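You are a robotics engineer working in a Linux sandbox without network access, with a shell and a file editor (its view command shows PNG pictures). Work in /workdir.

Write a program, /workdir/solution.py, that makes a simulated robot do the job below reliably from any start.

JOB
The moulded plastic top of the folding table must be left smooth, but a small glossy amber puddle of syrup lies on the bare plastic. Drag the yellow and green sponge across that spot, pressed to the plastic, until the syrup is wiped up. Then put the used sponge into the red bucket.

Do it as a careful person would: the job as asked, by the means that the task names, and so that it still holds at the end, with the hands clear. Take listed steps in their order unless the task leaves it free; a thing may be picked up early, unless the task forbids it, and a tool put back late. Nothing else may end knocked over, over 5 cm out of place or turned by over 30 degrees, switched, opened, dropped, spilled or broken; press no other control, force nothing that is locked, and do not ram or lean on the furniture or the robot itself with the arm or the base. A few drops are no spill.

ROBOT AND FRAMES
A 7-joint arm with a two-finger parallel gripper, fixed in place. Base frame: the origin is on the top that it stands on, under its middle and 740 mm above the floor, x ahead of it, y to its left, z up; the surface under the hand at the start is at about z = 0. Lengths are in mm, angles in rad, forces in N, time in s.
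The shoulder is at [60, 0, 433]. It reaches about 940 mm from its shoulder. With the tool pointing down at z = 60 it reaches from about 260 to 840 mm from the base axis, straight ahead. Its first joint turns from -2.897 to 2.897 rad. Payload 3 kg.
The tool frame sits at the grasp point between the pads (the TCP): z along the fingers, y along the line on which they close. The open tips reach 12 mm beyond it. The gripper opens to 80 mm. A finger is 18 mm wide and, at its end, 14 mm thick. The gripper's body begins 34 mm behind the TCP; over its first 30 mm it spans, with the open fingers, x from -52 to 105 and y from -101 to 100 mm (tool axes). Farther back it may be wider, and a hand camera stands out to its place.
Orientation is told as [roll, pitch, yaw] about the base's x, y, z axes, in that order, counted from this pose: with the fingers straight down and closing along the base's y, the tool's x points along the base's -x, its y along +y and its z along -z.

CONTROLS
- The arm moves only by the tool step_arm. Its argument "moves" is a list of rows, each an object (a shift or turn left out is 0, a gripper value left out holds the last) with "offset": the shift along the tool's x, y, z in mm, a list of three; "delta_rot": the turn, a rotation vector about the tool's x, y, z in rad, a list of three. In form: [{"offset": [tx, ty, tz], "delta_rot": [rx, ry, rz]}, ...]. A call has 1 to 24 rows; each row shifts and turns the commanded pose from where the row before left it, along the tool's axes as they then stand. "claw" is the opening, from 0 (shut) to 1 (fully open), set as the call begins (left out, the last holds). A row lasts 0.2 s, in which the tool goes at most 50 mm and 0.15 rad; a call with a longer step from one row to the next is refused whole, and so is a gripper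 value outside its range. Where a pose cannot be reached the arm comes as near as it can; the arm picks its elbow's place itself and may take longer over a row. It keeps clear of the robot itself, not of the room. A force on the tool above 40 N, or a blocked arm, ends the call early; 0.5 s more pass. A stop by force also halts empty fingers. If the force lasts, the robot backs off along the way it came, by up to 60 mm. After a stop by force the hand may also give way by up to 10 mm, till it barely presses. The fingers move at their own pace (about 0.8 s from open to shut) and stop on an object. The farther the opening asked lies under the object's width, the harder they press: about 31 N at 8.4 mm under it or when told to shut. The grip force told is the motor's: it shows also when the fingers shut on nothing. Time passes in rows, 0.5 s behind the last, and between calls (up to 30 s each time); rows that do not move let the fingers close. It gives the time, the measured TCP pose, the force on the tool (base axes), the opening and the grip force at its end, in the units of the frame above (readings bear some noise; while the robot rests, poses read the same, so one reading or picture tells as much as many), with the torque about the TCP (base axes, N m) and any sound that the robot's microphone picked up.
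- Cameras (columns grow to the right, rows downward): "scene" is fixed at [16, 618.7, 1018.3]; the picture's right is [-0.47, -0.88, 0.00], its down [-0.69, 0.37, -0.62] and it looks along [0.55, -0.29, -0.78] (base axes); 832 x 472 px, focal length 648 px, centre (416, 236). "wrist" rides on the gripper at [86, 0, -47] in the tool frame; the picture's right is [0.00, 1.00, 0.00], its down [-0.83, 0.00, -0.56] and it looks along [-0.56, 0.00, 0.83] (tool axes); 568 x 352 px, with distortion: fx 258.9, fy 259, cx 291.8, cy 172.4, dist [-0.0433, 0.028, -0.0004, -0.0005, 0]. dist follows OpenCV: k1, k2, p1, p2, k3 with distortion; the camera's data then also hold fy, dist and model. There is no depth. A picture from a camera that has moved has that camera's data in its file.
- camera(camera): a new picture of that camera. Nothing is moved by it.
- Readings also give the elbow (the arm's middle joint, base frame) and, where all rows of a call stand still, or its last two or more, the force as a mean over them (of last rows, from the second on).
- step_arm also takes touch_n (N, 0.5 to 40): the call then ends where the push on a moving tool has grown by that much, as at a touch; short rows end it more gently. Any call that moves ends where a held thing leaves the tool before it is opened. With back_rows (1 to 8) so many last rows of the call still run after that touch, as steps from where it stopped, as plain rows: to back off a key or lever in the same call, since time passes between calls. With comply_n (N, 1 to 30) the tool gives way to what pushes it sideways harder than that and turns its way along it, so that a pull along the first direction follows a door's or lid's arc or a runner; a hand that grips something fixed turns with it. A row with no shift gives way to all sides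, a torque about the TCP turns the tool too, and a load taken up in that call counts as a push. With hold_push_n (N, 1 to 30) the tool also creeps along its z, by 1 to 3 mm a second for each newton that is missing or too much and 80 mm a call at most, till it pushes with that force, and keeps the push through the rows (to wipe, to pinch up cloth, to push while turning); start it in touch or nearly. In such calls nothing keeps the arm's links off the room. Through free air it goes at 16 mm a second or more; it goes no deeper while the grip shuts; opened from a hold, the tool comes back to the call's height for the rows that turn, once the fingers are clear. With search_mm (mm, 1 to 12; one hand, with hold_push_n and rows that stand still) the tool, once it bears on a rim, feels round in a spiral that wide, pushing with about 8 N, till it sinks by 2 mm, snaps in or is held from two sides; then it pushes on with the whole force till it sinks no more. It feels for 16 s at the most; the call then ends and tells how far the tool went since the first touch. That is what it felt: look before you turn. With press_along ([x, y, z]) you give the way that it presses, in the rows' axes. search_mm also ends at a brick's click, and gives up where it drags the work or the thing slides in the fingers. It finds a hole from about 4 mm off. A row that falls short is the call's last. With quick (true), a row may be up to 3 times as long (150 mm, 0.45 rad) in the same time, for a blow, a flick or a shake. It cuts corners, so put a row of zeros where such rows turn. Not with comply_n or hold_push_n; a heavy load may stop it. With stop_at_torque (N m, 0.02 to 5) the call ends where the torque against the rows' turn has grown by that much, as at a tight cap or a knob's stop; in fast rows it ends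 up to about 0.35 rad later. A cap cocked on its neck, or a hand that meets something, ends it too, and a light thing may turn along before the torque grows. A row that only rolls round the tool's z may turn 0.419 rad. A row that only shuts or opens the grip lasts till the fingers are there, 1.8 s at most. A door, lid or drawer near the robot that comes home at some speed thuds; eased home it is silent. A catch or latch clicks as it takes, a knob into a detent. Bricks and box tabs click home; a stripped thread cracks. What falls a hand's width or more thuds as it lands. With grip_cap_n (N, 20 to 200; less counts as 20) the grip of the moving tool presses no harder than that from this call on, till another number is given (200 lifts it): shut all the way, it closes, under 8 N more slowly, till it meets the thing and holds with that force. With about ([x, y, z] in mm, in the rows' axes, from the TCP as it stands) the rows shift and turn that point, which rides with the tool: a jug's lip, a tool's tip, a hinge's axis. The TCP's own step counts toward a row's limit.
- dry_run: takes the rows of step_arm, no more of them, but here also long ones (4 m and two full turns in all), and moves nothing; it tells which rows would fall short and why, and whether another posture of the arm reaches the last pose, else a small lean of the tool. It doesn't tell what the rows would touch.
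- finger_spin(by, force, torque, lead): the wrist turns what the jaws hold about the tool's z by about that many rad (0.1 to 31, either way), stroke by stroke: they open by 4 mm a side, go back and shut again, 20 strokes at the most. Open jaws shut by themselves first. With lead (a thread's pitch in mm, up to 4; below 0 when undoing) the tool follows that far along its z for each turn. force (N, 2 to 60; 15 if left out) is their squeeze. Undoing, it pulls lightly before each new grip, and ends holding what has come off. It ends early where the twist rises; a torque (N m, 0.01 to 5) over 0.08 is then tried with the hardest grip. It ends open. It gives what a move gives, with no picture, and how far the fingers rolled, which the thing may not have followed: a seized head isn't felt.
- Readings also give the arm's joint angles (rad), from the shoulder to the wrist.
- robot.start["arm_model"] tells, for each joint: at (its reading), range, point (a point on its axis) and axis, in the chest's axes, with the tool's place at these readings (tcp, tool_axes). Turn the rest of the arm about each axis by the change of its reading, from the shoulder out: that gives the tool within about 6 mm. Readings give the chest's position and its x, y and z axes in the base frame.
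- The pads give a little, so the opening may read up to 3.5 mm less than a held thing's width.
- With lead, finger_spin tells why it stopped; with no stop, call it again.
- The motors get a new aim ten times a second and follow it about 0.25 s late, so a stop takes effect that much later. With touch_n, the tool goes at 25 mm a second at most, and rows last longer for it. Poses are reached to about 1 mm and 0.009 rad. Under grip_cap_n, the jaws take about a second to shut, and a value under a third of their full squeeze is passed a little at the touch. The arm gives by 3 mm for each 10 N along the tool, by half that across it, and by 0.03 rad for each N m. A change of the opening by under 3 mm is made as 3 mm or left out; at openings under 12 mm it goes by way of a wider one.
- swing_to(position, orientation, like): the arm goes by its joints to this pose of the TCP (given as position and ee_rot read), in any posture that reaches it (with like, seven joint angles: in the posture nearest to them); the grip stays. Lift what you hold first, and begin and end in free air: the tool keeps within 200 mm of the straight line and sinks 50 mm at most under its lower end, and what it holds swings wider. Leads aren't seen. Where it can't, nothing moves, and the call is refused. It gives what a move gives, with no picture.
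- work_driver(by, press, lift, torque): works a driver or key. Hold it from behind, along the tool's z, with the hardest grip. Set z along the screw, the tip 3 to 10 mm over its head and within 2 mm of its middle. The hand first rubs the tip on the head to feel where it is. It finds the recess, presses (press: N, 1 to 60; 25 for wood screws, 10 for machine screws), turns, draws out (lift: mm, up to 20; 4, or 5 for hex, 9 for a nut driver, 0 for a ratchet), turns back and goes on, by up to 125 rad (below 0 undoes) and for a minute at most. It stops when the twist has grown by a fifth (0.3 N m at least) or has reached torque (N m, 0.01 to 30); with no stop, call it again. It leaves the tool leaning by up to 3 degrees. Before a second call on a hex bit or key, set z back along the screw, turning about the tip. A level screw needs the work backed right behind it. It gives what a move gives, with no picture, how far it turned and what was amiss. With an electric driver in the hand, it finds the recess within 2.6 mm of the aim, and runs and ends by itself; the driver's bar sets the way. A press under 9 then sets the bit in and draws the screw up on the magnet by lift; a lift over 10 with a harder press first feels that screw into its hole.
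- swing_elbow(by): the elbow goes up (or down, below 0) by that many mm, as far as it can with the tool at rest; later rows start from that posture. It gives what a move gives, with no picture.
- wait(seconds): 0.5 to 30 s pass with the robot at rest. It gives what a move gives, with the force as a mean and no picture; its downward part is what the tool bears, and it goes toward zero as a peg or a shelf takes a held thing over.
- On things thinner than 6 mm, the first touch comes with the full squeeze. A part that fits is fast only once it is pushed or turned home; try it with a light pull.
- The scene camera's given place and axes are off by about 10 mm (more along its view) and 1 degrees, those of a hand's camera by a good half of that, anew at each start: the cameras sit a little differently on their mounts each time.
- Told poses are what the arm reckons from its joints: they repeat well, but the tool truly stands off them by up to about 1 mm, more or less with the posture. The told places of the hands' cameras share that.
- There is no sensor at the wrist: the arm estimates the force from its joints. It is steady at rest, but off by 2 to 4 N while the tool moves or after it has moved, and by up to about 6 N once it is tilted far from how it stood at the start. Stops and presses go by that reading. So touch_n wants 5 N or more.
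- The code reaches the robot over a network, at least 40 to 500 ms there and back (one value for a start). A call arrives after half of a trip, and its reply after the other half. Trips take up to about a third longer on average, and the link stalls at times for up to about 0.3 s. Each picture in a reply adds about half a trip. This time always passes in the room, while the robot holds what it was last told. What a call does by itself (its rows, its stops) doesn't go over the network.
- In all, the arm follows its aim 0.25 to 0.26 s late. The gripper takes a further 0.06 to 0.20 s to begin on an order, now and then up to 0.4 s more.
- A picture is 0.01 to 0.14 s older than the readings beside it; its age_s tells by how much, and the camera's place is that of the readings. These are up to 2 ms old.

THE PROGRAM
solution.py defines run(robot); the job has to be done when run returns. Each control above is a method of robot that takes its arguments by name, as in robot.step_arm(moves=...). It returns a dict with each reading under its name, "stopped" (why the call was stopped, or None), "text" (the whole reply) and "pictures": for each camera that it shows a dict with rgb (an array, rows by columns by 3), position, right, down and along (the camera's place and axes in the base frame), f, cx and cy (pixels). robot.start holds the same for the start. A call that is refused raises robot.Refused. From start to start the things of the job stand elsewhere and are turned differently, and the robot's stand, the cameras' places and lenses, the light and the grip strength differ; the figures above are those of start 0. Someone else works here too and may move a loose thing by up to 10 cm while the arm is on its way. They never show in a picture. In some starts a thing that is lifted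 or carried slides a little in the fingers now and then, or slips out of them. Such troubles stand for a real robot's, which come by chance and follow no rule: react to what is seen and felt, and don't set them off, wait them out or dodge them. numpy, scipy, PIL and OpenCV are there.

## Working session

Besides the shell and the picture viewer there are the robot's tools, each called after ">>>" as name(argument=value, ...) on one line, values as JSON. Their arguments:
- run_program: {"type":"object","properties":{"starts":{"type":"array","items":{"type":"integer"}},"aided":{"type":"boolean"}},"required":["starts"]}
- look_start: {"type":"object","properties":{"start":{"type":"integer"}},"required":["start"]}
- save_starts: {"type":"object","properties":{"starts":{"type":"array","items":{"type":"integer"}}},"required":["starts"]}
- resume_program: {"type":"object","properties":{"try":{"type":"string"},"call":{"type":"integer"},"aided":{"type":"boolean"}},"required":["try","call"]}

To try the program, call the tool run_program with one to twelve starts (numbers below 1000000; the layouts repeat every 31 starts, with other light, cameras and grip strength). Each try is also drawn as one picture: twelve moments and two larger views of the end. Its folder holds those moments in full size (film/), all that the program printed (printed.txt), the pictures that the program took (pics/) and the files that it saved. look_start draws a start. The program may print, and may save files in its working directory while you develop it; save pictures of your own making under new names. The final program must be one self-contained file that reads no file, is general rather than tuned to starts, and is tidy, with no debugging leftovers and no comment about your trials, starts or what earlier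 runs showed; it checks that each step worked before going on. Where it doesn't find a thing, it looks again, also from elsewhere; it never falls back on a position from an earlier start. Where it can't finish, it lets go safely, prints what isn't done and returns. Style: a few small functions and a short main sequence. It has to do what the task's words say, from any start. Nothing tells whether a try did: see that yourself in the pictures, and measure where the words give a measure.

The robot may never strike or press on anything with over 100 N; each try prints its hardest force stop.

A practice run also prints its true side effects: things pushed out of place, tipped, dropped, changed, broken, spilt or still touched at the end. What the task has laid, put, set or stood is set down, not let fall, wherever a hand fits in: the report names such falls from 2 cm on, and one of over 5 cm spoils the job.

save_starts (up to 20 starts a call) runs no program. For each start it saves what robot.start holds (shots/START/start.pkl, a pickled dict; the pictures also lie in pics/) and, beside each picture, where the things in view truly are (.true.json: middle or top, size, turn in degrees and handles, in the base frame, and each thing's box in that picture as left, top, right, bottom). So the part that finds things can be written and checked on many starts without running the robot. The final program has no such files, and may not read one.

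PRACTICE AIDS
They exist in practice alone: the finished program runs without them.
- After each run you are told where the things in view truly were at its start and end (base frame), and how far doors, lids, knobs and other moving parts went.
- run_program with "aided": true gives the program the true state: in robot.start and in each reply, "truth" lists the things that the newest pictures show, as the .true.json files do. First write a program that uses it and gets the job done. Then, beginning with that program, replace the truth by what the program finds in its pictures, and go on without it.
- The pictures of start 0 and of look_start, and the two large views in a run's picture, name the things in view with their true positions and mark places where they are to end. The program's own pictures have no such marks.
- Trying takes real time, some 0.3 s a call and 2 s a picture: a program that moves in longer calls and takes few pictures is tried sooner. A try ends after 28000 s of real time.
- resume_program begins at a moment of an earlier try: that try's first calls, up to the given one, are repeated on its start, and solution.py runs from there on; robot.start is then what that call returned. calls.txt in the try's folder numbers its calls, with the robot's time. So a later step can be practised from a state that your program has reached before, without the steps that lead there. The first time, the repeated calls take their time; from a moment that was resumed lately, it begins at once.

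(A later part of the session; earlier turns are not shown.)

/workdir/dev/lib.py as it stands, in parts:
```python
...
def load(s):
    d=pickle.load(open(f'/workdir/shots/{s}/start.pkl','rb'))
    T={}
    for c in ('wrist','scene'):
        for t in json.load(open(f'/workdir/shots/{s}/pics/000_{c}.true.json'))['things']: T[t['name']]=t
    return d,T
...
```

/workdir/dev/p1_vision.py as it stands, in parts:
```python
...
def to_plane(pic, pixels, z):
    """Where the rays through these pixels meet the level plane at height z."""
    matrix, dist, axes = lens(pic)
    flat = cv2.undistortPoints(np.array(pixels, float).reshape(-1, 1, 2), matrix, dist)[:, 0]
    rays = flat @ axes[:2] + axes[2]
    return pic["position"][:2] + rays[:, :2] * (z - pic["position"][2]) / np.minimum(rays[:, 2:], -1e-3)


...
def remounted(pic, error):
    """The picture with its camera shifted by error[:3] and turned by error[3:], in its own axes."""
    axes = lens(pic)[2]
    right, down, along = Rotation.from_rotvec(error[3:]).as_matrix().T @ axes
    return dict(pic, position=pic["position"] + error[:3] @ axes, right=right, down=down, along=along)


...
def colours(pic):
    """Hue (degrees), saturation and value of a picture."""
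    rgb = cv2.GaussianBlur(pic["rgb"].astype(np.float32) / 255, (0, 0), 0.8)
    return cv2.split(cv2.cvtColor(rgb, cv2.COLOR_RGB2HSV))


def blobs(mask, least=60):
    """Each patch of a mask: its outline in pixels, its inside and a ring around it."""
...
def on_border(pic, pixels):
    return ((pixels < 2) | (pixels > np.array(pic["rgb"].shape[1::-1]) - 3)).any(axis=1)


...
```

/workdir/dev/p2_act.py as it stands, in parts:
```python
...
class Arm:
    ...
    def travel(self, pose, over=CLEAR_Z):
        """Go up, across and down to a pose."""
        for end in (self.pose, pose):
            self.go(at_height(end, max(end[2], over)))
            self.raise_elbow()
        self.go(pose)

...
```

```bash
cd /workdir && cat dev/p2_act.py; echo ------; cat dev/p3_debug.py; echo ------; cat dev/p4_sidetest.py; cat dev/lg.sh
```

```text
def flattened(pic, grid):
    """The logarithm of the colours that the picture shows at a grid of places on the table."""
    pixels = to_pixels(pic, grid.reshape(-1, 2), 0).astype(np.float32).reshape(grid.shape)
    rgb = cv2.remap(pic["rgb"], pixels, None, cv2.INTER_LINEAR, borderMode=cv2.BORDER_REPLICATE)
    return np.log(cv2.GaussianBlur(rgb.astype(np.float32), (0, 0), 1.5) + 10)


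def residue(pic, plan):
    """Places that are amber now and were bare plastic or syrup before the wiping."""
    grid = plan.syrup.xy + np.dstack(np.mgrid[-115:116, -115:116])
    off = distance(grid, plan.syrup.xy)
    before, after = (flattened(p, grid) @ [0, 1, -1] for p in (plan.syrup.pic, pic))
    before, after = (amber - np.median(amber[(off > 45) & (off < 80)]) for amber in (before, after))
    other = cv2.dilate(((abs(before) > 0.07) & (off > 50)).astype(np.uint8), np.ones((11, 11)))
    return grid[(after > 0.12) & (other == 0) & (off < 115) & (distance(grid, plan.rest) > 72)]


def sponge_in_bucket(pic, bucket):
    """Whether enough of the bucket's floor is covered by something green or yellow."""
    grid = np.mgrid[-90:91:3, -90:91:3].reshape(2, -1).T
    pixels = to_pixels(pic, bucket.xy + grid[distance(grid, 0) < 90], HEIGHT).round().astype(int)
    columns, rows = pixels[~on_border(pic, pixels)].T
    red, green, blue = cv2.GaussianBlur(pic["rgb"], (0, 0), 1.5)[rows, columns].T.astype(float)
    return 9 * np.sum((green > 0.75 * red + 1) | (green - blue > 0.25 * red + 3)) > 1000


def from_stand(xy):
    return np.linalg.norm(np.maximum(np.maximum(STAND[0] - xy, xy - STAND[1]), 0), axis=-1)


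def free_spot(pic, syrup, keep_off):
    """Bare plastic on the robot's side of the syrup, with room for the hand all round."""
    grid = syrup.xy + np.dstack(np.mgrid[-400:61:2, -200:201:2]) @ sides(heading(syrup.xy - AXIS))
    seen = flattened(pic, grid)
    seen -= np.median(seen[abs(distance(grid, syrup.xy) - 55) < 5], axis=0)
    bare = (np.ptp(seen, axis=2) < 0.14) & (abs(seen.mean(axis=2)) < 0.45)
    sponge = find_sponge(pic)
    for thing, radius in ((syrup, 45), (sponge, 75)):
        if thing:
            bare |= distance(grid, thing.xy) < radius
    bare = cv2.medianBlur(bare.astype(np.uint8), 5)
    room = 2 * cv2.distanceTransform(np.pad(bare, 1), cv2.DIST_L2, 5)[1:-1, 1:-1]
    margin = np.min([room - 55, from_stand(grid) - 120, distance(grid, syrup.xy) - 105,
                     distance(grid, keep_off) - 255], axis=0)
    return grid.reshape(-1, 2)[margin.argmax()] if margin.max() > -10 else None


# ---------------------------------------------------------------- moving

def to_polar(pose):
    """A pose as reach, bearing, z, roll, pitch and the wrist's twist, inside its range."""
    arm = np.subtract(pose[:2], AXIS)
    twist = (pose[5] - heading(arm) + 0.75 * np.pi) % (2 * np.pi) - 0.75 * np.pi
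    return np.array([np.linalg.norm(arm), heading(arm), *pose[2:5], twist])


def reachable(polar):
    """The pose, moved outward if the arm cannot fold tightly enough for it."""
    reach, _, z, _, pitch, twist = polar
    out, up = sides(pitch * np.cos(twist)) @ WRIST
    least = np.sqrt(max(FOLDED ** 2 - (z + up - SHOULDER_Z) ** 2, 0)) - out
    return np.array([max(reach, least), *polar[1:]])


def to_frame(polar):
    reach, bearing, z, roll, pitch, twist = polar
    turn = Rotation.from_euler("xyz", [roll, pitch, bearing + twist]) * Rotation.from_euler("y", np.pi)
    return np.array([*(AXIS + reach * unit(bearing)), z]), turn


def path_rows(start, end, step):
    """Rows for step_arm from one pose to another, going round the arm's axis."""
    path = np.linspace(to_polar(start), to_polar(end), 60)
    path[1:] = [reachable(polar) for polar in path[1:]]
    reach, bearing, z, roll, pitch, twist = np.diff(path, axis=0, prepend=path[:1]).T
    length = np.linalg.norm([reach, bearing * path[:, 0], z], axis=0)
    count = np.cumsum(np.maximum(length / step, (abs(bearing + twist) + abs(roll) + abs(pitch)) / 0.13))
    frames = [to_frame([np.interp(n, count, values) for values in path.T])
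              for n in np.linspace(0, count[-1], int(count[-1]) + 2)]
    return [{"offset": turn.inv().apply(next_place - place).tolist(),
             "delta_rot": (turn.inv() * next_turn).as_rotvec().tolist()}
            for (place, turn), (next_place, next_turn) in zip(frames, frames[1:])]


def at_height(pose, z):
    return [*pose[:2], z, *pose[3:]]


def upright(xy, z, yaw, lean=0.0):
    """A pose with the fingers down, leaning away from the base as asked or as the wrist's joint needs."""
    lean, twist = np.clip((255 - distance(xy, AXIS)) / 400, lean, 0.25), yaw - heading(xy - AXIS)
    return [*xy, z, lean * np.sin(twist), lean * np.cos(twist), yaw]


class Arm:
    """The robot, its newest readings, and what is known about its hand and the things."""

    def __init__(self, robot):
        self.robot, self.now = robot, robot.start
        self.mount = np.zeros(6)
        self.sponge = None
        self.last_place = {}

    @property
    def pose(self):
        return np.array([*self.now["position"], *self.now["ee_rot"]])

    @property
    def gripping(self):
        return self.now["finger_gap"] > 3 and self.now["gripper_force"] > 2

    def off(self, pose):
        """How far the hand is from a pose, with a turn counted at 130 mm from the TCP."""
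        (place, turn), (goal, goal_turn) = to_frame(to_polar(self.pose)), to_frame(reachable(to_polar(pose)))
        return max(distance(place, goal), 130 * (turn.inv() * goal_turn).magnitude())

    def move(self, pose, step=45, **options):
        """Move to a pose; tells why the arm stopped early, if it did."""
        for _ in range(8):
            rows = path_rows(self.pose, pose, step) + [{}]
            self.now = self.robot.step_arm(moves=rows[:24], **options)
            stopped = self.now["stopped"]
            if self.sponge and not self.gripping:
                self.grip(OPEN)
                raise Slipped("the sponge slipped out of the fingers")
            finished = len(rows) <= 24
            if stopped and "left the tool" in stopped and self.gripping:    # the foam has only settled
                stopped, finished = None, self.off(pose) < 3
            if stopped or finished:
                break
        return stopped

    def go(self, *poses, step=45):
        """Move through the poses in free air, and make sure that each is reached."""
        for pose in poses:
            for _ in range(2):
                if self.off(pose) > 3 and self.move(pose, step):
                    raise Failure(f"the arm was {self.now['stopped']}")
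            if self.off(pose) > 15:
                raise Failure("a place is out of the arm's reach")

    def raise_elbow(self):
        """Bring the elbow back on top if it has drifted sideways, as it does close to the base."""
        joints = self.now["joint angles"]
        if max(abs(joints[2]), abs(joints[4])) > 0.45:
            self.now = self.robot.swing_elbow(by=300)

    def travel(self, pose, over=CLEAR_Z):
        """Go up, across and down to a pose."""
        for end in (self.pose, pose):
            self.go(at_height(end, max(end[2], over)))
            self.raise_elbow()
        self.go(pose)

    def lower(self, pose, z, touch=6):
        """Go slowly down to a pose at height z, or until a touch; tells whether the hand got there."""
        return not self.move(at_height(pose, z), step=4, touch_n=touch) and self.pose[2] < z + 4

    def grip(self, opening):
        if self.sponge:
            self.last_place["sponge"], self.sponge = self.pose[:2], None
        self.now = self.robot.step_arm(moves=[{}] * 3, claw=opening / OPEN)

    def picture(self):
        return remounted(self.robot.camera(camera="wrist")["pictures"]["wrist"], self.mount)

    def look_down(self, xy, twist=0.0, z=CLEAR_Z):
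        """A picture from nearly straight above a place on the table."""
        reach, bearing = np.clip(distance(xy, AXIS), 230, 600), heading(xy - AXIS)
        self.travel([*(AXIS + reach * unit(bearing) + 45 * unit(bearing + twist)), z, 0, 0.35, bearing + twist])
        return self.picture()

    def look_out(self, xy):
        """A picture from high up that takes in the whole rim of a bucket at that place."""
        reach, bearing = np.clip(distance(xy, AXIS) - 25, 350, 745), heading(xy - AXIS)
        self.travel([*(AXIS + reach * unit(bearing)), HIGH_Z, 0, 0, bearing])
        return self.picture()


# ---------------------------------------------------------------- finding

FINDERS = {"syrup": find_syrup, "sponge": find_sponge, "bucket": find_bucket}


def guesses(arm, name):
    """Places worth a close look: the last one known, then what wider views show."""
    if name in arm.last_place:
        yield arm.last_place[name]
    for bearing in (None, 0, 0.8, 1.6, 0.4, -0.8, -1.6):
        if bearing is not None:
            arm.travel([*(AXIS + 380 * unit(bearing)), HIGH_Z + 40, 0, 0.25, bearing])
        pics = arm.robot.camera(camera="scene")["pictures"]["scene"], arm.picture()
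        yield from [thing.xy for thing in map(FINDERS[name], pics) if thing]


def locate(arm, name):
    """A thing as the hand camera sees it from close by."""
    find, look = FINDERS[name], arm.look_out if name == "bucket" else arm.look_down
    for xy in guesses(arm, name):
        thing = find(look(xy))
        if thing and distance(thing.xy, xy) > 45:
            thing = find(look(thing.xy))
        if thing:
            arm.last_place[name] = thing.xy
            return thing
    raise Failure(f"the {name} was not found")


def calibrate(arm, spot):
    """Measure how the hand camera sits on its mount, from several views of the table around a spot."""
    pics, way = [arm.picture()], unit(heading(spot - AXIS))
    for back, twist, z in ((120, -1.2, CLEAR_Z), (0, 0.3, HIGH_Z), (60, 1.7, CLEAR_Z), (170, 0.4, 340),
                           (0, 2.8, 370), (100, -0.5, 380)):
        pics.append(arm.look_down(spot - back * way, twist, z))
        error = mount_error(pics) if len(pics) > 4 else None
        if error is not None:
            arm.mount = error
            return
    raise Failure("the hand camera could not be calibrated")


def survey(arm):
    """Find the things, the place where the bucket will be in reach, and one for the sponge to wait."""
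    for camera, (name, find) in product(("wrist", "scene"), FINDERS.items()):
        thing = find(arm.robot.start["pictures"][camera])
        if thing:
            arm.last_place[name] = thing.xy
    calibrate(arm, locate(arm, "syrup").xy)
    syrup, home = locate(arm, "syrup"), locate(arm, "bucket").xy
    way = heading(home - syrup.xy)
    line = home - np.arange(0, 500)[:, None] * unit(way)
    near = line[np.argmax(distance(line, AXIS) < REACH_IN_R)]
    for back in (200, 130):
        rest = free_spot(arm.look_down(syrup.xy - back * unit(way), z=400), syrup, near)
        if rest is not None:
            return Plan(syrup, home, near, way, rest)
    raise Failure("there is no free place to lay the sponge")


# ---------------------------------------------------------------- the sponge

def hand_room(arm, pose):
    """How far the hand stays from the stand and the bucket (0 if the wrist can't turn so)."""
    polar = to_polar(pose)
    place, turn = to_frame(polar)
    points = (place + turn.apply(HAND))[:, :2]
    room = min(from_stand(points).min(), distance(points, arm.last_place["bucket"]).min() - RIM_R - 20)
    return room if -1.6 < polar[5] < 3.4 else 0


def pull_path(arm, sponge, goal):
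    """Poses that draw the sponge toward the goal, lengthwise or crosswise, pressed where it cannot roll."""
    needed = sides(sponge.yaw) @ (goal - sponge.xy)
    axes = sides(sponge.yaw) * np.sign(needed)[:, None]
    lean = 0.25 * (from_stand(sponge.xy) < 100)
    for k in np.argsort(-abs(needed)):
        start = sponge.xy + ([0, 12], [12, -17])[k] @ axes
        places = start + np.linspace(0, np.clip(abs(needed[k]), 40, 90), 5)[:, None] * axes[k]
        paths = [[upright(xy, sponge.top + 30, yaw, lean) for xy in places] for yaw in np.arange(0, 6.3, 0.1)]
        rooms = [min(hand_room(arm, pose) for pose in path) for path in paths]
        if max(rooms) > 4:
            return paths[np.argmax(rooms)]
    raise Failure("the hand does not fit in beside the sponge")


def pull_clear(arm, sponge, goal):
    """Draw the sponge out of a tight place with the shut fingertips on its back."""
    start, *_, end = pull_path(arm, sponge, goal)
    arm.grip(0)
    arm.travel(start)
    arm.lower(start, sponge.top + 8, touch=10)
    arm.move(at_height(end, arm.pose[2]), step=8)
    arm.last_place["sponge"] = arm.pose[:2]
    arm.go(at_height(arm.pose, sponge.top + 60))
    arm.grip(OPEN)


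def grip_pose(arm, sponge, offset):
    """The better of the two poses across the sponge, `offset` from its middle toward the camera."""
    shift = offset * (sponge.top < LENGTH)
    poses = [upright(sponge.xy - shift * unit(yaw), sponge.top, yaw) for yaw in (sponge.yaw, sponge.yaw + np.pi)]
    return max(poses, key=lambda pose: min(hand_room(arm, pose), 15) + np.cos(to_polar(pose)[5]))


def take_sponge(arm, plan, offset=0):
    """Find the sponge, make sure from close by that it is still there, grip it and lift it a little."""
    blocked = False
    for _ in range(7):
        sponge = locate(arm, "sponge")
        pose = grip_pose(arm, sponge, offset)
        xy, yaw = np.array(pose[:2]), pose[5]
        if blocked or hand_room(arm, pose) < 8:
            pull_clear(arm, sponge, plan.rest)
            blocked = False
            continue
        arm.travel([*xy, sponge.top + 50, 0, 0.2, yaw])
        close = find_sponge(arm.picture())
        if (not close or any(abs(sides(yaw) @ (close.xy - sponge.xy)) > [15, 7])
                or abs(np.sin(close.yaw - sponge.yaw)) > 0.12):
            continue
        pose = upright(xy + (close.xy - sponge.xy) / 2, sponge.top + 20, yaw)
        arm.go(pose)
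        blocked = not arm.lower(pose, sponge.top - GRIP_DEPTH)
        if not blocked:
            arm.grip(SQUEEZE * (WIDTH if sponge.top == HEIGHT else HEIGHT))
            if arm.gripping:
                arm.sponge = sponge
                arm.go(at_height(pose, sponge.top - GRIP_DEPTH + LIFT), step=15)
                return
            arm.grip(OPEN)
    raise Failure("the sponge could not be gripped")


def lay_sponge(arm, plan):
    """Carry the sponge to its waiting place, set it down and let go."""
    z = arm.sponge.top - GRIP_DEPTH
    pose = upright(plan.rest, z + LIFT, plan.way)
    arm.travel(pose, over=z + LIFT if arm.pose[2] < z + 2 * LIFT else CLEAR_Z + z)
    arm.lower(pose, z - 4)
    arm.grip(OPEN)


def wipe(arm, plan, marks):
    """Drag the pressed sponge over the marks, sideways to the bucket.

    A stroke pushes a bead of syrup ahead of it, so the first two end just past the marks
    and the next begins on that bead. Long strokes to and fro then take up the film.
    """
    axes, z = sides(plan.way), arm.pose[2]
    along, across = axes @ marks.T
    middle, farthest = (along.min() + along.max()) / 2, axes[0] @ arm.last_place["bucket"] - RIM_R - 70
    right, left = across.min() - 38, across.max() + 38
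    drags = ([(0, right), (0, left - 62)],
             [(0, left), (0, right + 62)],
             [(0, right), (0, left), (-12, left), (-12, right), (12, right), (12, left), (0, left), (0, right)])
    arm.go([*plan.rest, *arm.pose[2:]], upright(plan.rest, z, plan.way), step=30)
    for drag in drags:
        start, *places = ([min(middle + lane, farthest), side] @ axes for lane, side in drag)
        arm.go([*start, z, 0, 0, plan.way], step=30)
        arm.raise_elbow()
        arm.lower(arm.pose, LOWEST_Z)
        for xy in places:
            if arm.move([*xy, arm.pose[2], 0, 0, plan.way], step=10, hold_push_n=WIPE_N) or arm.pose[2] < LOWEST_Z:
                break
        arm.go(at_height(arm.pose, z), step=15)


def clean_table(arm, plan):
    """Wipe, lay the sponge aside and look, until no syrup shows."""
    marks = plan.syrup.outline
    for _ in range(6):
        try:
            take_sponge(arm, plan)
            if not arm.sponge.green_up:
                raise Failure("the sponge does not lie on its soft side")
            wipe(arm, plan, marks)
            lay_sponge(arm, plan)
        except Slipped:
            continue
        marks = residue(arm.look_down(plan.syrup.xy), plan)
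        if len(marks) < 6:
            return
    raise Failure("syrup is still left after wiping")


# ---------------------------------------------------------------- the bucket

def slide_bucket(arm, plan, goal):
    """Pinch the near side of the rim and slide the bucket over the table to the goal."""
    inward = RIM_R * unit(plan.way)
    for tries_left in range(4, -1, -1):
        bucket = locate(arm, "bucket")
        if distance(bucket.xy, goal) < 20:
            return
        if not tries_left:
            raise Failure("the bucket could not be slid to its place")
        start, end = bucket.xy - inward, goal - inward
        lean = np.clip((max(distance([start, end], AXIS)) - 770) / 200, 0.12, 0.45)
        pose = [*start, RIM_Z + 25, -lean, 0, plan.way + np.pi / 2]
        arm.travel(pose)
        if arm.lower(pose, RIM_Z - 5):
            arm.grip(0)
            if arm.gripping:
                arm.move([*end, arm.pose[2], *pose[3:]], step=15)
                arm.last_place["bucket"] = arm.pose[:2] + inward
            arm.grip(OPEN)


def lower_into(arm):
    """Reach in with the hand leaning, so that the wrist clears the rim, and let go on the floor."""
    def above(xy):
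        yaw = heading(xy - AXIS)
        return [*(xy - [26, 2] @ sides(yaw)), CLEAR_Z + top, 0, LEAN_IN, yaw]

    top, expected = arm.sponge.top, arm.last_place["bucket"]
    arm.travel(above(expected), over=CLEAR_Z + top)
    bucket = find_bucket(arm.picture())
    if not bucket or distance(bucket.xy, expected) > 25:
        return
    pose = above(bucket.xy)
    floor = 3 + (top - GRIP_DEPTH) * np.cos(LEAN_IN) + (LENGTH / 2 + END_GRIP) * np.sin(LEAN_IN)
    arm.go(pose)
    arm.lower(pose, floor, touch=8)
    if arm.pose[2] < floor + 25:
        arm.grip(OPEN)
    arm.go(pose, step=30)


def bring_bucket(arm, plan):
    """Slide the bucket into reach; a sponge that lies too close to that place is moved first."""
    sponge = locate(arm, "sponge")
    waiting = distance(sponge.xy, plan.rest) < 20 and abs(np.sin(sponge.yaw - plan.way)) < 0.3
    if not waiting and distance(sponge.xy, plan.near) < 280:
        slide_bucket(arm, plan, plan.home)
        take_sponge(arm, plan)
        lay_sponge(arm, plan)
    slide_bucket(arm, plan, plan.near)


def put_in_bucket(arm, plan):
    """Bring the bucket near, take the sponge by one end, so that the other hangs low, and set it inside."""
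    for _ in range(6):
        with suppress(Slipped):
            bring_bucket(arm, plan)
            take_sponge(arm, plan, END_GRIP)
            lower_into(arm)
            if arm.sponge:
                lay_sponge(arm, plan)
        bucket = locate(arm, "bucket")
        if sponge_in_bucket(arm.look_down(bucket.xy, z=400), bucket):
            return
    raise Failure("the sponge could not be set into the bucket")


def put_bucket_back(arm, plan):
    slide_bucket(arm, plan, plan.home)


# ---------------------------------------------------------------- the job

def let_go(arm, plan):
    """Lay the sponge down if it is held, and draw the open hand up."""
    if arm.sponge:
        with suppress(Failure, arm.robot.Refused):
            lay_sponge(arm, plan)
    with suppress(Failure, arm.robot.Refused):
        if arm.now["finger_gap"] < OPEN - 5:
            arm.grip(OPEN)
        arm.go(at_height(arm.pose, max(arm.pose[2], CLEAR_Z)))


def attempt(arm, plan, step, what):
    """Do one step of the job; where it fails, let go and say what is not done."""
    try:
        step(arm, plan)
        return True
    except (Failure, arm.robot.Refused) as trouble:
        print(f"Not done: {what} ({trouble}).")
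        let_go(arm, plan)
        return False


def run(robot):
    arm = Arm(robot)
    try:
        plan = survey(arm)
    except (Failure, robot.Refused) as trouble:
        print(f"Not done: wiping up the syrup and putting the sponge away ({trouble}).")
        return
    if attempt(arm, plan, clean_table, "wiping up the syrup and putting the sponge away"):
        attempt(arm, plan, put_in_bucket, "putting the sponge into the bucket")
        attempt(arm, plan, put_bucket_back, "sliding the bucket back to its place")
------


# ======== DEBUG (development only)
import pickle as _pk, traceback as _tb
np.set_printoptions(suppress=True, linewidth=250, precision=1)
_LOG, _TXT = [], []
def _p(*a): _TXT.append(' '.join(map(str, a)))
class _Spy:
    def __init__(s, r): s.r = r; s.start = r.start; s.Refused = r.Refused; s.n = 0
    def __getattr__(s, name):
        def call(**kw):
            n = getattr(s.r, name)(**kw); s.n += 1
            o = {k: v for k, v in kw.items() if k != 'moves'}
            if name == 'camera':
                _LOG.append((s.n, n['pictures'][kw['camera']], n.get('truth')))
                tr = ['%s %s' % (t['name'][:3], t['centre'] if 'pivot' not in t else t['pivot']) + (' y%s t%s' % (t['yaw'], t['tilt']) if 'yaw' in t else '') for t in n.get('truth') or [] if t['name'] in ('sponge', 'bucket', 'bucket handle')]
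                _p('  #%d pic[%d]' % (s.n, len(_LOG) - 1), kw['camera'][0], *tr)
            elif 'position' in n:
                heard = [l for l in n['text'].split('\n') if l.startswith('heard')]
                _p('  #%d t%.0f %dr' % (s.n, n['time_s'], len(kw.get('moves', []))), o or '', np.round(n['position']).astype(int), np.round(n['ee_rot'], 2).tolist(), 'F', np.round(n['ft_force']).astype(int), 'g%.0f/%.0f' % (n['finger_gap'], n['gripper_force']), 'q', np.array(n['joint angles'])[[2, 3, 4, 6]], 'e%d' % n['elbow'][2], 'SHORT' * ('short' in n['text']), (n['stopped'] or '').replace('the force on the tool changed by as much as was asked', 'touch')[:70].split(';')[0], *heard)
            return n
        return call
def _wrap(name):
    f = globals()[name]
    def g(*a, **k):
        if a and isinstance(a[0], Arm): _p('>', name)
        try: r = f(*a, **k)
        except Failure as e:
            _p('!', name, e); raise
        if name == 'residue': _p('=', name, len(r))
        elif name in ('find_syrup', 'find_bucket'): _p('=', name, r and r.xy)
        elif name == 'find_sponge': _p('=', name, r and (r.xy, round(float(r.yaw), 2), r.top, r.green_up))
        elif name == 'mount_error':
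            _p('=', name, None if r is None else (r[:3], np.degrees(r[3:]).round(2).tolist())); _LOG.append(('mount', r, None))
        elif r is not None: _p('=', name, r)
        return r
    globals()[name] = g
for _n in 'find_syrup find_sponge find_bucket mount_error residue sponge_in_bucket plan_places free_spot pull_clear take_sponge lay_sponge wipe slide_bucket lower_into clean_table put_in_bucket put_bucket_back let_go'.split():
    if _n in globals(): _wrap(_n)
FINDERS.update(syrup=find_syrup, sponge=find_sponge, bucket=find_bucket)
_run = run
def run(robot):
    try: _run(_Spy(robot))
    except Exception:
        _p(_tb.format_exc()); print(_tb.format_exc()[-300:])
    finally:
        _pk.dump(_LOG, open('log.pkl', 'wb'))
        open('debug.txt', 'w').write('\n'.join(_TXT) + '\n')
------


# ======== recovery test (development only): roll the used sponge onto its side before it is put away
_put = put_in_bucket
def put_in_bucket(arm, plan):
    s = locate(arm, "sponge"); d = unit(plan.way + np.pi / 2)
    arm.grip(0); pose = upright(s.xy + 18 * d, 62, plan.way); arm.travel(pose); arm.lower(pose, 38, touch=12)
    arm.move(upright(s.xy + 95 * d, arm.pose[2], plan.way), step=8); arm.go(at_height(arm.pose, 150)); arm.grip(OPEN)
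    _p('> TEST rolled')
    return _put(arm, plan)
# usage: lg.sh run from-pattern nlines
grep -v '^  File\|^    \|^Traceback' /workdir/runs/$1/debug.txt | sed -n "/$2/,\$p" | sed 's/ buc \[[^]]*245.0\]//; s/^  //; s/\.0\([],]\)/\1/g' | grep -v "hold_push" | head -n $3 | cut -c1-150
```

```bash
cd /workdir && sh dev/lg.sh 024_start5 TEST 70; ls runs/024_start5 runs/024_start5/pics | tail -40
```

```text
> TEST rolled
> put_in_bucket
#69 t128 5r  [250 293 310] [-0, -0, 0.84] F [0 0 0] g80/0 q [0.3 2.8 0.2 0. ] e753  
#70 t129 5r  [356 260 310] [-0, 0.35, 0.72] F [0 0 0] g80/0 q [ 0.2  2.5  0.  -0. ] e754  
#71 pic[14] w spo [287, 263, 33] buc [697, 647, 133] y135.0 t0
= find_sponge (array([288.7, 260.7]), 0.83, 60, False)
> slide_bucket
#72 t132 10r  [582 532 440] [-0, -0, 0.8] F [1 0 0] g80/0 q [ 0.2  1.  -0.1  0.1] e624  
#73 pic[15] w spo [287, 263, 33] buc [697, 647, 133] y135.0 t0
= find_bucket [697.4 647.1]
#74 t137 15r  [606 546 310] [-0.12, -0, 2.4] F [0 0 0] g80/0 q [ 0.4  1.2 -0.4 -1.5] e593  
#75 t138 2r  [607 547 289] [-0.12, -0, 2.4] F [-1 -1  1] g80/0 q [ 0.4  1.2 -0.4 -1.4] e585  
#76 t141 9r {'touch_n': 6} [607 547 260] [-0.12, 0, 2.41] F [0 0 1] g80/0 q [ 0.4  1.3 -0.4 -1.4] e574  
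#77 t143 3r {'claw': 0.0} [607 547 260] [-0.13, 0.01, 2.41] F [ 0 -1  0] g8/39 q [ 0.4  1.3 -0.4 -1.4] e576  
#78 t147 18r  [438 358 262] [-0.12, -0, 2.41] F [-1  0  1] g8/39 q [ 0.6  2.4 -0.2 -1.5] e731  
#79 t149 3r {'claw': 1.0} [437 358 262] [-0.11, -0, 2.41] F [0 1 1] g80/0 q [ 0.6  2.4 -0.2 -1.5] e731  
#80 t151 3r  [438 358 310] [-0.11, -0, 2.41] F [0 0 1] g80/0 q [ 0.6  2.4 -0.  -1.6] e744  
#81 t152 0r {'by': 300} [438 358 310] [-0.11, -0, 2.41] F [0 0 1] g80/0 q [ 0.6  2.4 -0.  -1.6] e744  
#82 t156 15r  [510 440 441] [-0, 0, 0.77] F [0 0 0] g80/0 q [ 0.5  1.7 -0.1  0.1] e718  
#83 t157 0r {'by': 300} [510 440 441] [-0, 0, 0.77] F [ 0  0 -1] g80/0 q [ 0.5  1.7 -0.1  0.1] e718  
#84 pic[16] w spo [287, 263, 33] buc [521, 462, 133] y138.0 t0
= find_bucket [520.5 461.5]
> take_sponge
#85 t158 0r {'by': 300} [510 440 441] [-0, 0, 0.77] F [ 0  0 -1] g80/0 q [ 0.5  1.7 -0.1  0.1] e718  
#86 t161 8r  [318 295 309] [-0, 0.35, 0.85] F [2 0 0] g80/0 q [ 0.5  2.5  0.  -0. ] e754  
#87 t162 0r {'by': 300} [318 295 309] [-0, 0.35, 0.85] F [1 0 0] g80/0 q [ 0.5  2.5  0.  -0. ] e754  
#88 pic[17] w spo [287, 263, 33] buc [521, 462, 133] y138.0 t0
= find_sponge (array([286.6, 262.4]), 0.84, 60, False)
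#89 t163 0r {'by': 300} [318 295 309] [-0, 0.35, 0.85] F [2 0 0] g80/0 q [ 0.5  2.5  0.  -0. ] e754  
#90 t164 3r  [270 244 309] [0, 0.2, 0.84] F [0 0 0] g80/0 q [ 0.5  2.8  0.2 -0.2] e749  
#91 t166 0r {'by': 300} [270 244 310] [0, 0.2, 0.84] F [1 1 0] g80/0 q [ 0.2  2.8  0.1 -0.1] e755  
#92 t168 6r  [269 243 110] [0, 0.2, 0.84] F [0 0 1] g80/0 q [ 0.1  2.8 -0.1  0.1] e709  
#93 pic[18] w spo [287, 263, 33] buc [521, 462, 133] y138.0 t0
= find_sponge None
#94 t170 6r  [269 243 311] [0, 0.2, 0.84] F [0 0 0] g80/0 q [ 0.2  2.8  0.1 -0.1] e754  
#95 t172 3r  [317 297 309] [-0, 0.35, 0.86] F [-1  1  0] g80/0 q [ 0.2  2.5  0.  -0. ] e754  
#96 pic[19] w spo [287, 263, 33] buc [521, 462, 133] y138.0 t0
= find_sponge (array([286.8, 262.4]), 0.83, 60, False)
#97 t174 3r  [270 244 310] [-0, 0.2, 0.83] F [0 0 0] g80/0 q [ 0.2  2.8  0.1 -0.1] e755  
#98 t176 6r  [270 244 111] [0, 0.2, 0.82] F [-1  0  1] g80/0 q [ 0.1  2.8 -0.2  0.1] e709  
#99 pic[20] w spo [287, 263, 33] buc [521, 462, 133] y138.0 t0
= find_sponge None
#100 t178 6r  [269 245 310] [0, 0.2, 0.82] F [ 0  0 -1] g80/0 q [ 0.2  2.8  0.1 -0.1] e754  
#101 t179 3r  [317 296 310] [-0, 0.35, 0.86] F [ 0 -1  1] g80/0 q [ 0.3  2.5  0.  -0. ] e754  
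#102 pic[21] w spo [287, 263, 33] buc [521, 462, 133] y138.0 t0
= find_sponge (array([286.6, 262.5]), 0.84, 60, False)
#103 t181 3r  [270 244 310] [0, 0.2, 0.84] F [0 0 0] g80/0 q [ 0.3  2.8  0.1 -0.1] e755  
#104 t183 6r  [269 244 110] [0, 0.2, 0.84] F [0 0 0] g80/0 q [ 0.2  2.8 -0.2  0.2] e708  
#105 pic[22] w spo [287, 263, 33] buc [521, 462, 133] y138.0 t0
= find_sponge None
#106 t186 6r  [268 243 310] [0, 0.2, 0.84] F [0 1 0] g80/0 q [ 0.3  2.8  0.1 -0.1] e755  
#107 t187 3r  [317 297 309] [-0, 0.35, 0.85] F [-1 -1  0] g80/0 q [ 0.3  2.5  0.  -0. ] e755  
#108 pic[23] w spo [287, 263, 33] buc [521, 462, 133] y138.0 t0
= find_sponge (array([286.7, 262.2]), 0.83, 60, False)
#109 t189 3r  [270 244 310] [-0, 0.2, 0.83] F [ 1 -1  0] g80/0 q [ 0.3  2.8  0.1 -0.1] e755  
#110 t191 6r  [269 244 111] [0, 0.2, 0.82] F [1 0 0] g80/0 q [ 0.2  2.8 -0.2  0.2] e709  
#111 pic[24] w spo [287, 263, 33] buc [521, 462, 133] y138.0 t0
= find_sponge None
#112 t193 6r  [270 244 310] [0, 0.2, 0.82] F [0 1 1] g80/0 q [ 0.3  2.8  0.2 -0.1] e753  
#113 t195 3r  [316 297 309] [-0, 0.35, 0.86] F [0 0 0] g80/0 q [ 0.3  2.5  0.  -0. ] e755  
#114 pic[25] w spo [287, 263, 33] buc [521, 462, 133] y138.0 t0
= find_sponge (array([286.9, 262.3]), 0.82, 60, False)
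#115 t197 3r  [269 244 310] [-0, 0.2, 0.82] F [0 0 0] g80/0 q [ 0.3  2.8  0.1 -0.1] e754  
#116 t199 6r  [269 244 110] [0, 0.2, 0.82] F [0 0 0] g80/0 q [ 0.2  2.8 -0.3  0.2] e708  
#117 pic[26] w spo [287, 263, 33] buc [521, 462, 133] y138.0 t0
= find_sponge None
#118 t201 6r  [270 245 309] [0, 0.2, 0.82] F [1 0 0] g80/0 q [ 0.3  2.8  0.2 -0.1] e754  
#119 t202 3r  [317 296 309] [0, 0.35, 0.85] F [-1  0 -1] g80/0 q [ 0.4  2.5  0.  -0. ] e755  
#120 pic[27] w spo [287, 263, 33] buc [521, 462, 133] y138.0 t0
= find_sponge (array([286.6, 262.4]), 0.84, 60, False)
079_wrist.json
079_wrist.png
091_wrist.json
091_wrist.png
094_wrist.json
094_wrist.png
107_wrist.json
107_wrist.png
112_wrist.json
112_wrist.png
118_wrist.json
118_wrist.png
121_wrist.json
121_wrist.png
124_wrist.json
124_wrist.png
128_wrist.json
128_wrist.png
131_wrist.json
131_wrist.png
134_wrist.json
134_wrist.png
138_wrist.json
138_wrist.png
141_wrist.json
141_wrist.png
145_wrist.json
145_wrist.png
148_wrist.json
148_wrist.png
151_wrist.json
151_wrist.png
155_wrist.json
155_wrist.png
158_wrist.json
158_wrist.png
162_wrist.json
162_wrist.png
175_wrist.json
175_wrist.png
```

```bash
cd /workdir && sh dev/lg.sh 024_start12 TEST 60 | grep -v '^#[0-9]* t'; echo; sh dev/lg.sh 024_start19 TEST 80 | grep -v '^#[0-9]* t'
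```

```text
> TEST rolled
> put_in_bucket
#66 pic[14] w spo [405, 83, 33] buc [941, 17, 133] y179.0 t0
= find_sponge (array([404.6,  81.9]), 0.06, 60, False)
> slide_bucket
#68 pic[15] w spo [405, 83, 33] buc [941, 17, 133] y179.0 t0
= find_bucket [936.9  17.8]
#77 pic[16] w spo [405, 83, 33] buc [718, -11, 133] y174.0 t0
= find_bucket [716.   -9.5]
> take_sponge
#79 pic[17] w spo [405, 83, 33] buc [718, -11, 133] y174.0 t0
= find_sponge (array([404.5,  84.1]), 0.06, 60, False)
#82 pic[18] w spo [405, 83, 33] buc [718, -11, 133] y174.0 t0
= find_sponge None
#85 pic[19] w spo [405, 83, 33] buc [718, -11, 133] y174.0 t0
= find_sponge (array([404.5,  84.2]), 0.06, 60, False)
#88 pic[20] w spo [405, 83, 33] buc [718, -11, 133] y174.0 t0
= find_sponge None
#91 pic[21] w spo [405, 83, 33] buc [718, -11, 133] y174.0 t0
= find_sponge (array([404.3,  84.2]), 0.06, 60, False)
#94 pic[22] w spo [405, 83, 33] buc [718, -11, 133] y174.0 t0
= find_sponge None
#97 pic[23] w spo [405, 83, 33] buc [718, -11, 133] y174.0 t0
= find_sponge (array([404.4,  84.4]), 0.06, 60, False)
#100 pic[24] w spo [405, 83, 33] buc [718, -11, 133] y174.0 t0
= find_sponge None
#103 pic[25] w spo [405, 83, 33] buc [718, -11, 133] y174.0 t0
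= find_sponge (array([404.4,  84.2]), 0.06, 60, False)
#106 pic[26] w spo [405, 83, 33] buc [718, -11, 133] y174.0 t0
= find_sponge None

> TEST rolled
> put_in_bucket
#69 pic[14] w spo [375, 15, 33] buc [979, -14, 133] y-4.0 t0
= find_sponge (array([375. ,  12.8]), 0.11, 60, False)
> slide_bucket
#71 pic[15] w spo [375, 15, 33] buc [979, -14, 133] y-4.0 t0
= find_bucket [976.7 -14.1]
#80 pic[16] w spo [375, 15, 33] buc [711, -41, 133] y-3.0 t0
= find_bucket [711.1 -43.1]
> take_sponge
#82 pic[17] w spo [375, 15, 33] buc [711, -41, 133] y-3.0 t0
= find_sponge (array([374.6,  15.5]), 0.11, 60, False)
#85 pic[18] w spo [375, 15, 33] buc [711, -41, 133] y-3.0 t0
= find_sponge None
#88 pic[19] w spo [375, 15, 33] buc [711, -41, 133] y-3.0 t0
= find_sponge (array([374.9,  15.9]), 0.1, 60, False)
#91 pic[20] w spo [375, 15, 33] buc [711, -41, 133] y-3.0 t0
= find_sponge None
#94 pic[21] w spo [375, 15, 33] buc [711, -41, 133] y-3.0 t0
= find_sponge (array([375.2,  15.8]), 0.1, 60, False)
#97 pic[22] w spo [375, 15, 33] buc [711, -41, 133] y-3.0 t0
= find_sponge None
#101 pic[23] w spo [375, 15, 33] buc [711, -41, 133] y-3.0 t0
= find_sponge (array([375.2,  15.7]), 0.1, 60, False)
#105 pic[24] w spo [375, 15, 33] buc [711, -41, 133] y-3.0 t0
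= find_sponge None
#109 pic[25] w spo [375, 15, 33] buc [711, -41, 133] y-3.0 t0
= find_sponge (array([375. ,  15.8]), 0.1, 60, False)
#112 pic[26] w spo [375, 15, 33] buc [711, -41, 133] y-3.0 t0
= find_sponge None
#116 pic[27] w spo [375, 15, 33] buc [711, -41, 133] y-3.0 t0
= find_sponge (array([375.2,  15.7]), 0.1, 60, False)
#120 pic[28] w spo [375, 15, 33] buc [711, -41, 133] y-3.0 t0
= find_sponge None
#124 pic[29] w spo [375, 15, 33] buc [711, -41, 133] y-3.0 t0
= find_sponge (array([375.3,  15.7]), 0.1, 60, False)
```

```bash
cd /workdir && cat > dev/t9.py <<'E'
import pickle, sys, numpy as np, cv2
sys.path.insert(0,'dev')
from p1_vision import *
ims=[]
for r,k in (('024_start5',18),('024_start12',18),('024_start19',18),('024_start25',18)):
    L=pickle.load(open(f'runs/{r}/log.pkl','rb'))
    m=[x[1] for x in L if isinstance(x[0],str) and x[1] is not None][-1]
    pic=remounted(L[k][1],m); ims.append(pic['rgb'])
    hue,sat,val=colours(pic)
    green = (hue > 100) & (hue < 175) & (sat > 0.35)
    whole = (hue > 42) & (hue < 175) & (sat > 0.35)
    for pixels,inside,ring in blobs(whole,1500):
        outline = to_plane(pic, pixels, 57).astype(np.float32)
        xy,size,deg=cv2.minAreaRect(outline)
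        print(r,np.round(xy),np.round(size),round(deg),1 - cv2.contourArea(outline) / (size[0] * size[1] + 1), green[inside].mean(), whole[inside].mean(), on_border(pic,pixels).any())
cv2.imwrite('pics/t9.png',np.vstack([np.hstack(ims[:2]),np.hstack(ims[2:])])[...,::-1])
E
python3 dev/t9.py
```

```text
024_start5 [281. 259.] [118.  33.] 47 0.0733300036156379 0.2107202386174226 1.0 False
024_start12 [396.  86.] [113.  32.] 4 0.07780859641729043 0.2008561450940633 0.9988734932972851 False
024_start19 [371.  14.] [115.  33.] 6 0.07880924639900266 0.20892581805722119 0.9994860373479527 False
024_start25 [ 356. -159.] [ 32. 112.] 48 0.07200401189171124 0.20713518673189357 0.9995227299844888 False
```

View /workdir/pics/t9.png

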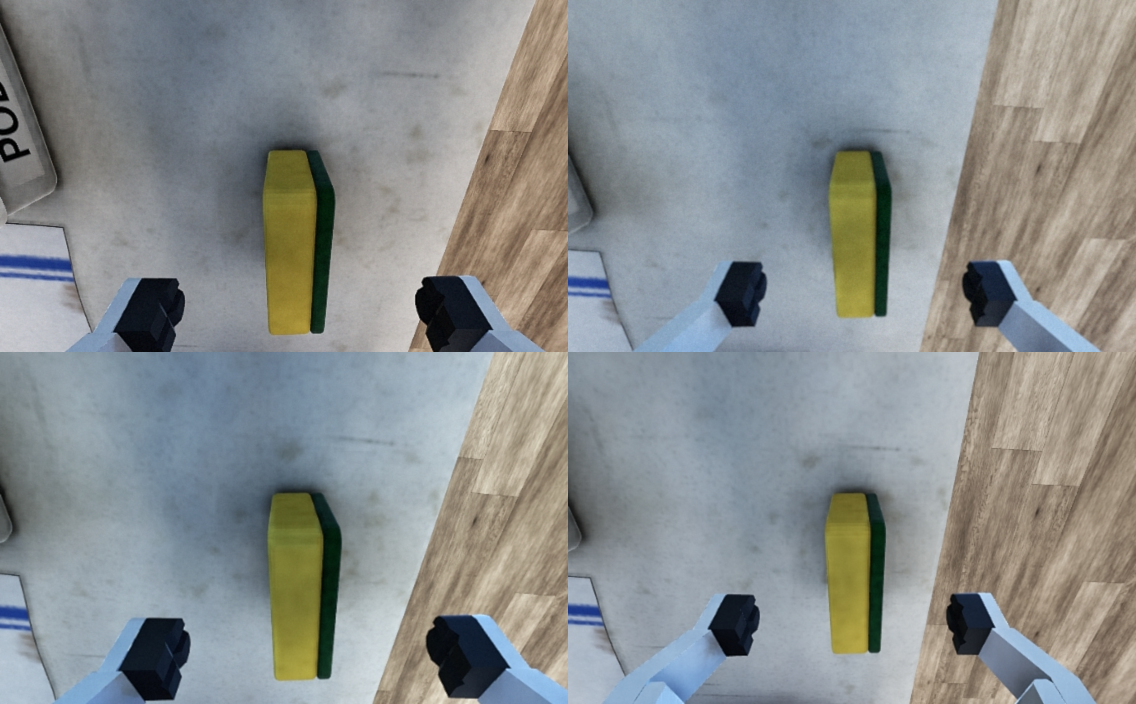

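```bash
cd /workdir && python3 - <<'E'
s=open('dev/p2_act.py').read()
old="        arm.travel([*xy, sponge.top + 50, 0, 0.2, yaw])\n"
new="        arm.travel([*xy, 2.6 * sponge.top, 0, 0.2, yaw])        # from here its end face hardly shows\n"
assert old in s
open('dev/p2_act.py','w').write(s.replace(old,new))
E
cat dev/p1_vision.py dev/p2_act.py dev/p3_debug.py dev/p4_sidetest.py > solution.py; python3 -c "import ast;ast.parse(open('solution.py').read())"
```

```text
(no output)
```

>>> run_program(starts=[5,12,19,25], aided=true)

```text
start 5: the program ran to its end; ended at 229 s after 118 calls; force stops 0; side effects: none; picture: runs/025_start5/film.png
truly, at the start (base frame, mm): sponge middle [316.0, 231.0, 16.0]; bucket middle [697.0, 647.0, 133.0], turned 135.0 degrees; detergent bottle cap middle [523.0, -42.0, 174.0], turned -135.0 degrees; softener bottle cap middle [594.0, -113.0, 174.0], turned -135.0 degrees
truly, at the end (base frame, mm): sponge middle [672.0, 618.0, 37.0]; bucket middle [697.0, 647.0, 133.0], turned 138.0 degrees; bucket handle middle [786.0, 745.0, 238.0], turned to 93.0 degrees (shut 93.0, open -93.0)
truly, parts that move: bucket handle turns from 93 (shut) to -93 (open) degrees: 93 at the start, 93 to 93 on the way, 93 at the end

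start 12: the program ran to its end; ended at 224 s after 113 calls; force stops 0; side effects: none; picture: runs/025_start12/film.png
truly, at the start (base frame, mm): sponge middle [484.0, 92.0, 16.0]; bucket middle [941.0, 17.0, 133.0], turned 179.0 degrees
truly, at the end (base frame, mm): sponge middle [900.0, 16.0, 37.0]; bucket middle [936.0, 18.0, 133.0], turned 175.0 degrees; bucket handle middle [948.0, 150.0, 238.0], turned to 93.0 degrees (shut 93.0, open -93.0)
truly, parts that move: bucket handle turns from 93 (shut) to -93 (open) degrees: 93 at the start, 93 to 93 on the way, 93 at the end

start 19: the program ran to its end; ended at 214 s after 114 calls; force stops 0; side effects: none; picture: runs/025_start19/film.png
truly, at the start (base frame, mm): sponge middle [393.0, 15.0, 16.0]; bucket middle [979.0, -14.0, 133.0], turned -4.0 degrees
truly, at the end (base frame, mm): sponge middle [925.0, -21.0, 37.0]; bucket middle [963.0, -18.0, 133.0], turned 0.0 degrees; bucket handle middle [964.0, -150.0, 238.0], turned to 93.0 degrees (shut 93.0, open -93.0)
truly, parts that move: bucket handle turns from 93 (shut) to -93 (open) degrees: 93 at the start, 93 to 93 on the way, 93 at the end

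start 25: the program ran to its end; ended at 199 s after 114 calls; force stops 0; side effects: none; picture: runs/025_start25/film.png
truly, at the start (base frame, mm): sponge middle [380.0, -157.0, 16.0]; bucket middle [718.0, -626.0, 133.0], turned 45.0 degrees; detergent bottle cap middle [28.0, -453.0, 174.0], turned 135.0 degrees
truly, at the end (base frame, mm): sponge middle [686.0, -600.0, 37.0]; bucket middle [717.0, -625.0, 133.0], turned 48.0 degrees; bucket handle middle [815.0, -714.0, 238.0], turned to 93.0 degrees (shut 93.0, open -93.0)
truly, parts that move: bucket handle turns from 93 (shut) to -93 (open) degrees: 93 at the start, 93 to 93 on the way, 93 at the end
```

```bash
cd /workdir && cat dev/p1_vision.py dev/p2_act.py > solution.py && python3 -c "import ast;ast.parse(open('solution.py').read())" && wc solution.py && grep -n -i "debug\|pickle\|open(\|truth\|TEST" solution.py; (python3 -m pyflakes solution.py 2>/dev/null || true); md5sum solution.py
```

```text
  671  3684 30218 solution.py
af6d052319ed79b29fc9fa75c978c78c  solution.py
```

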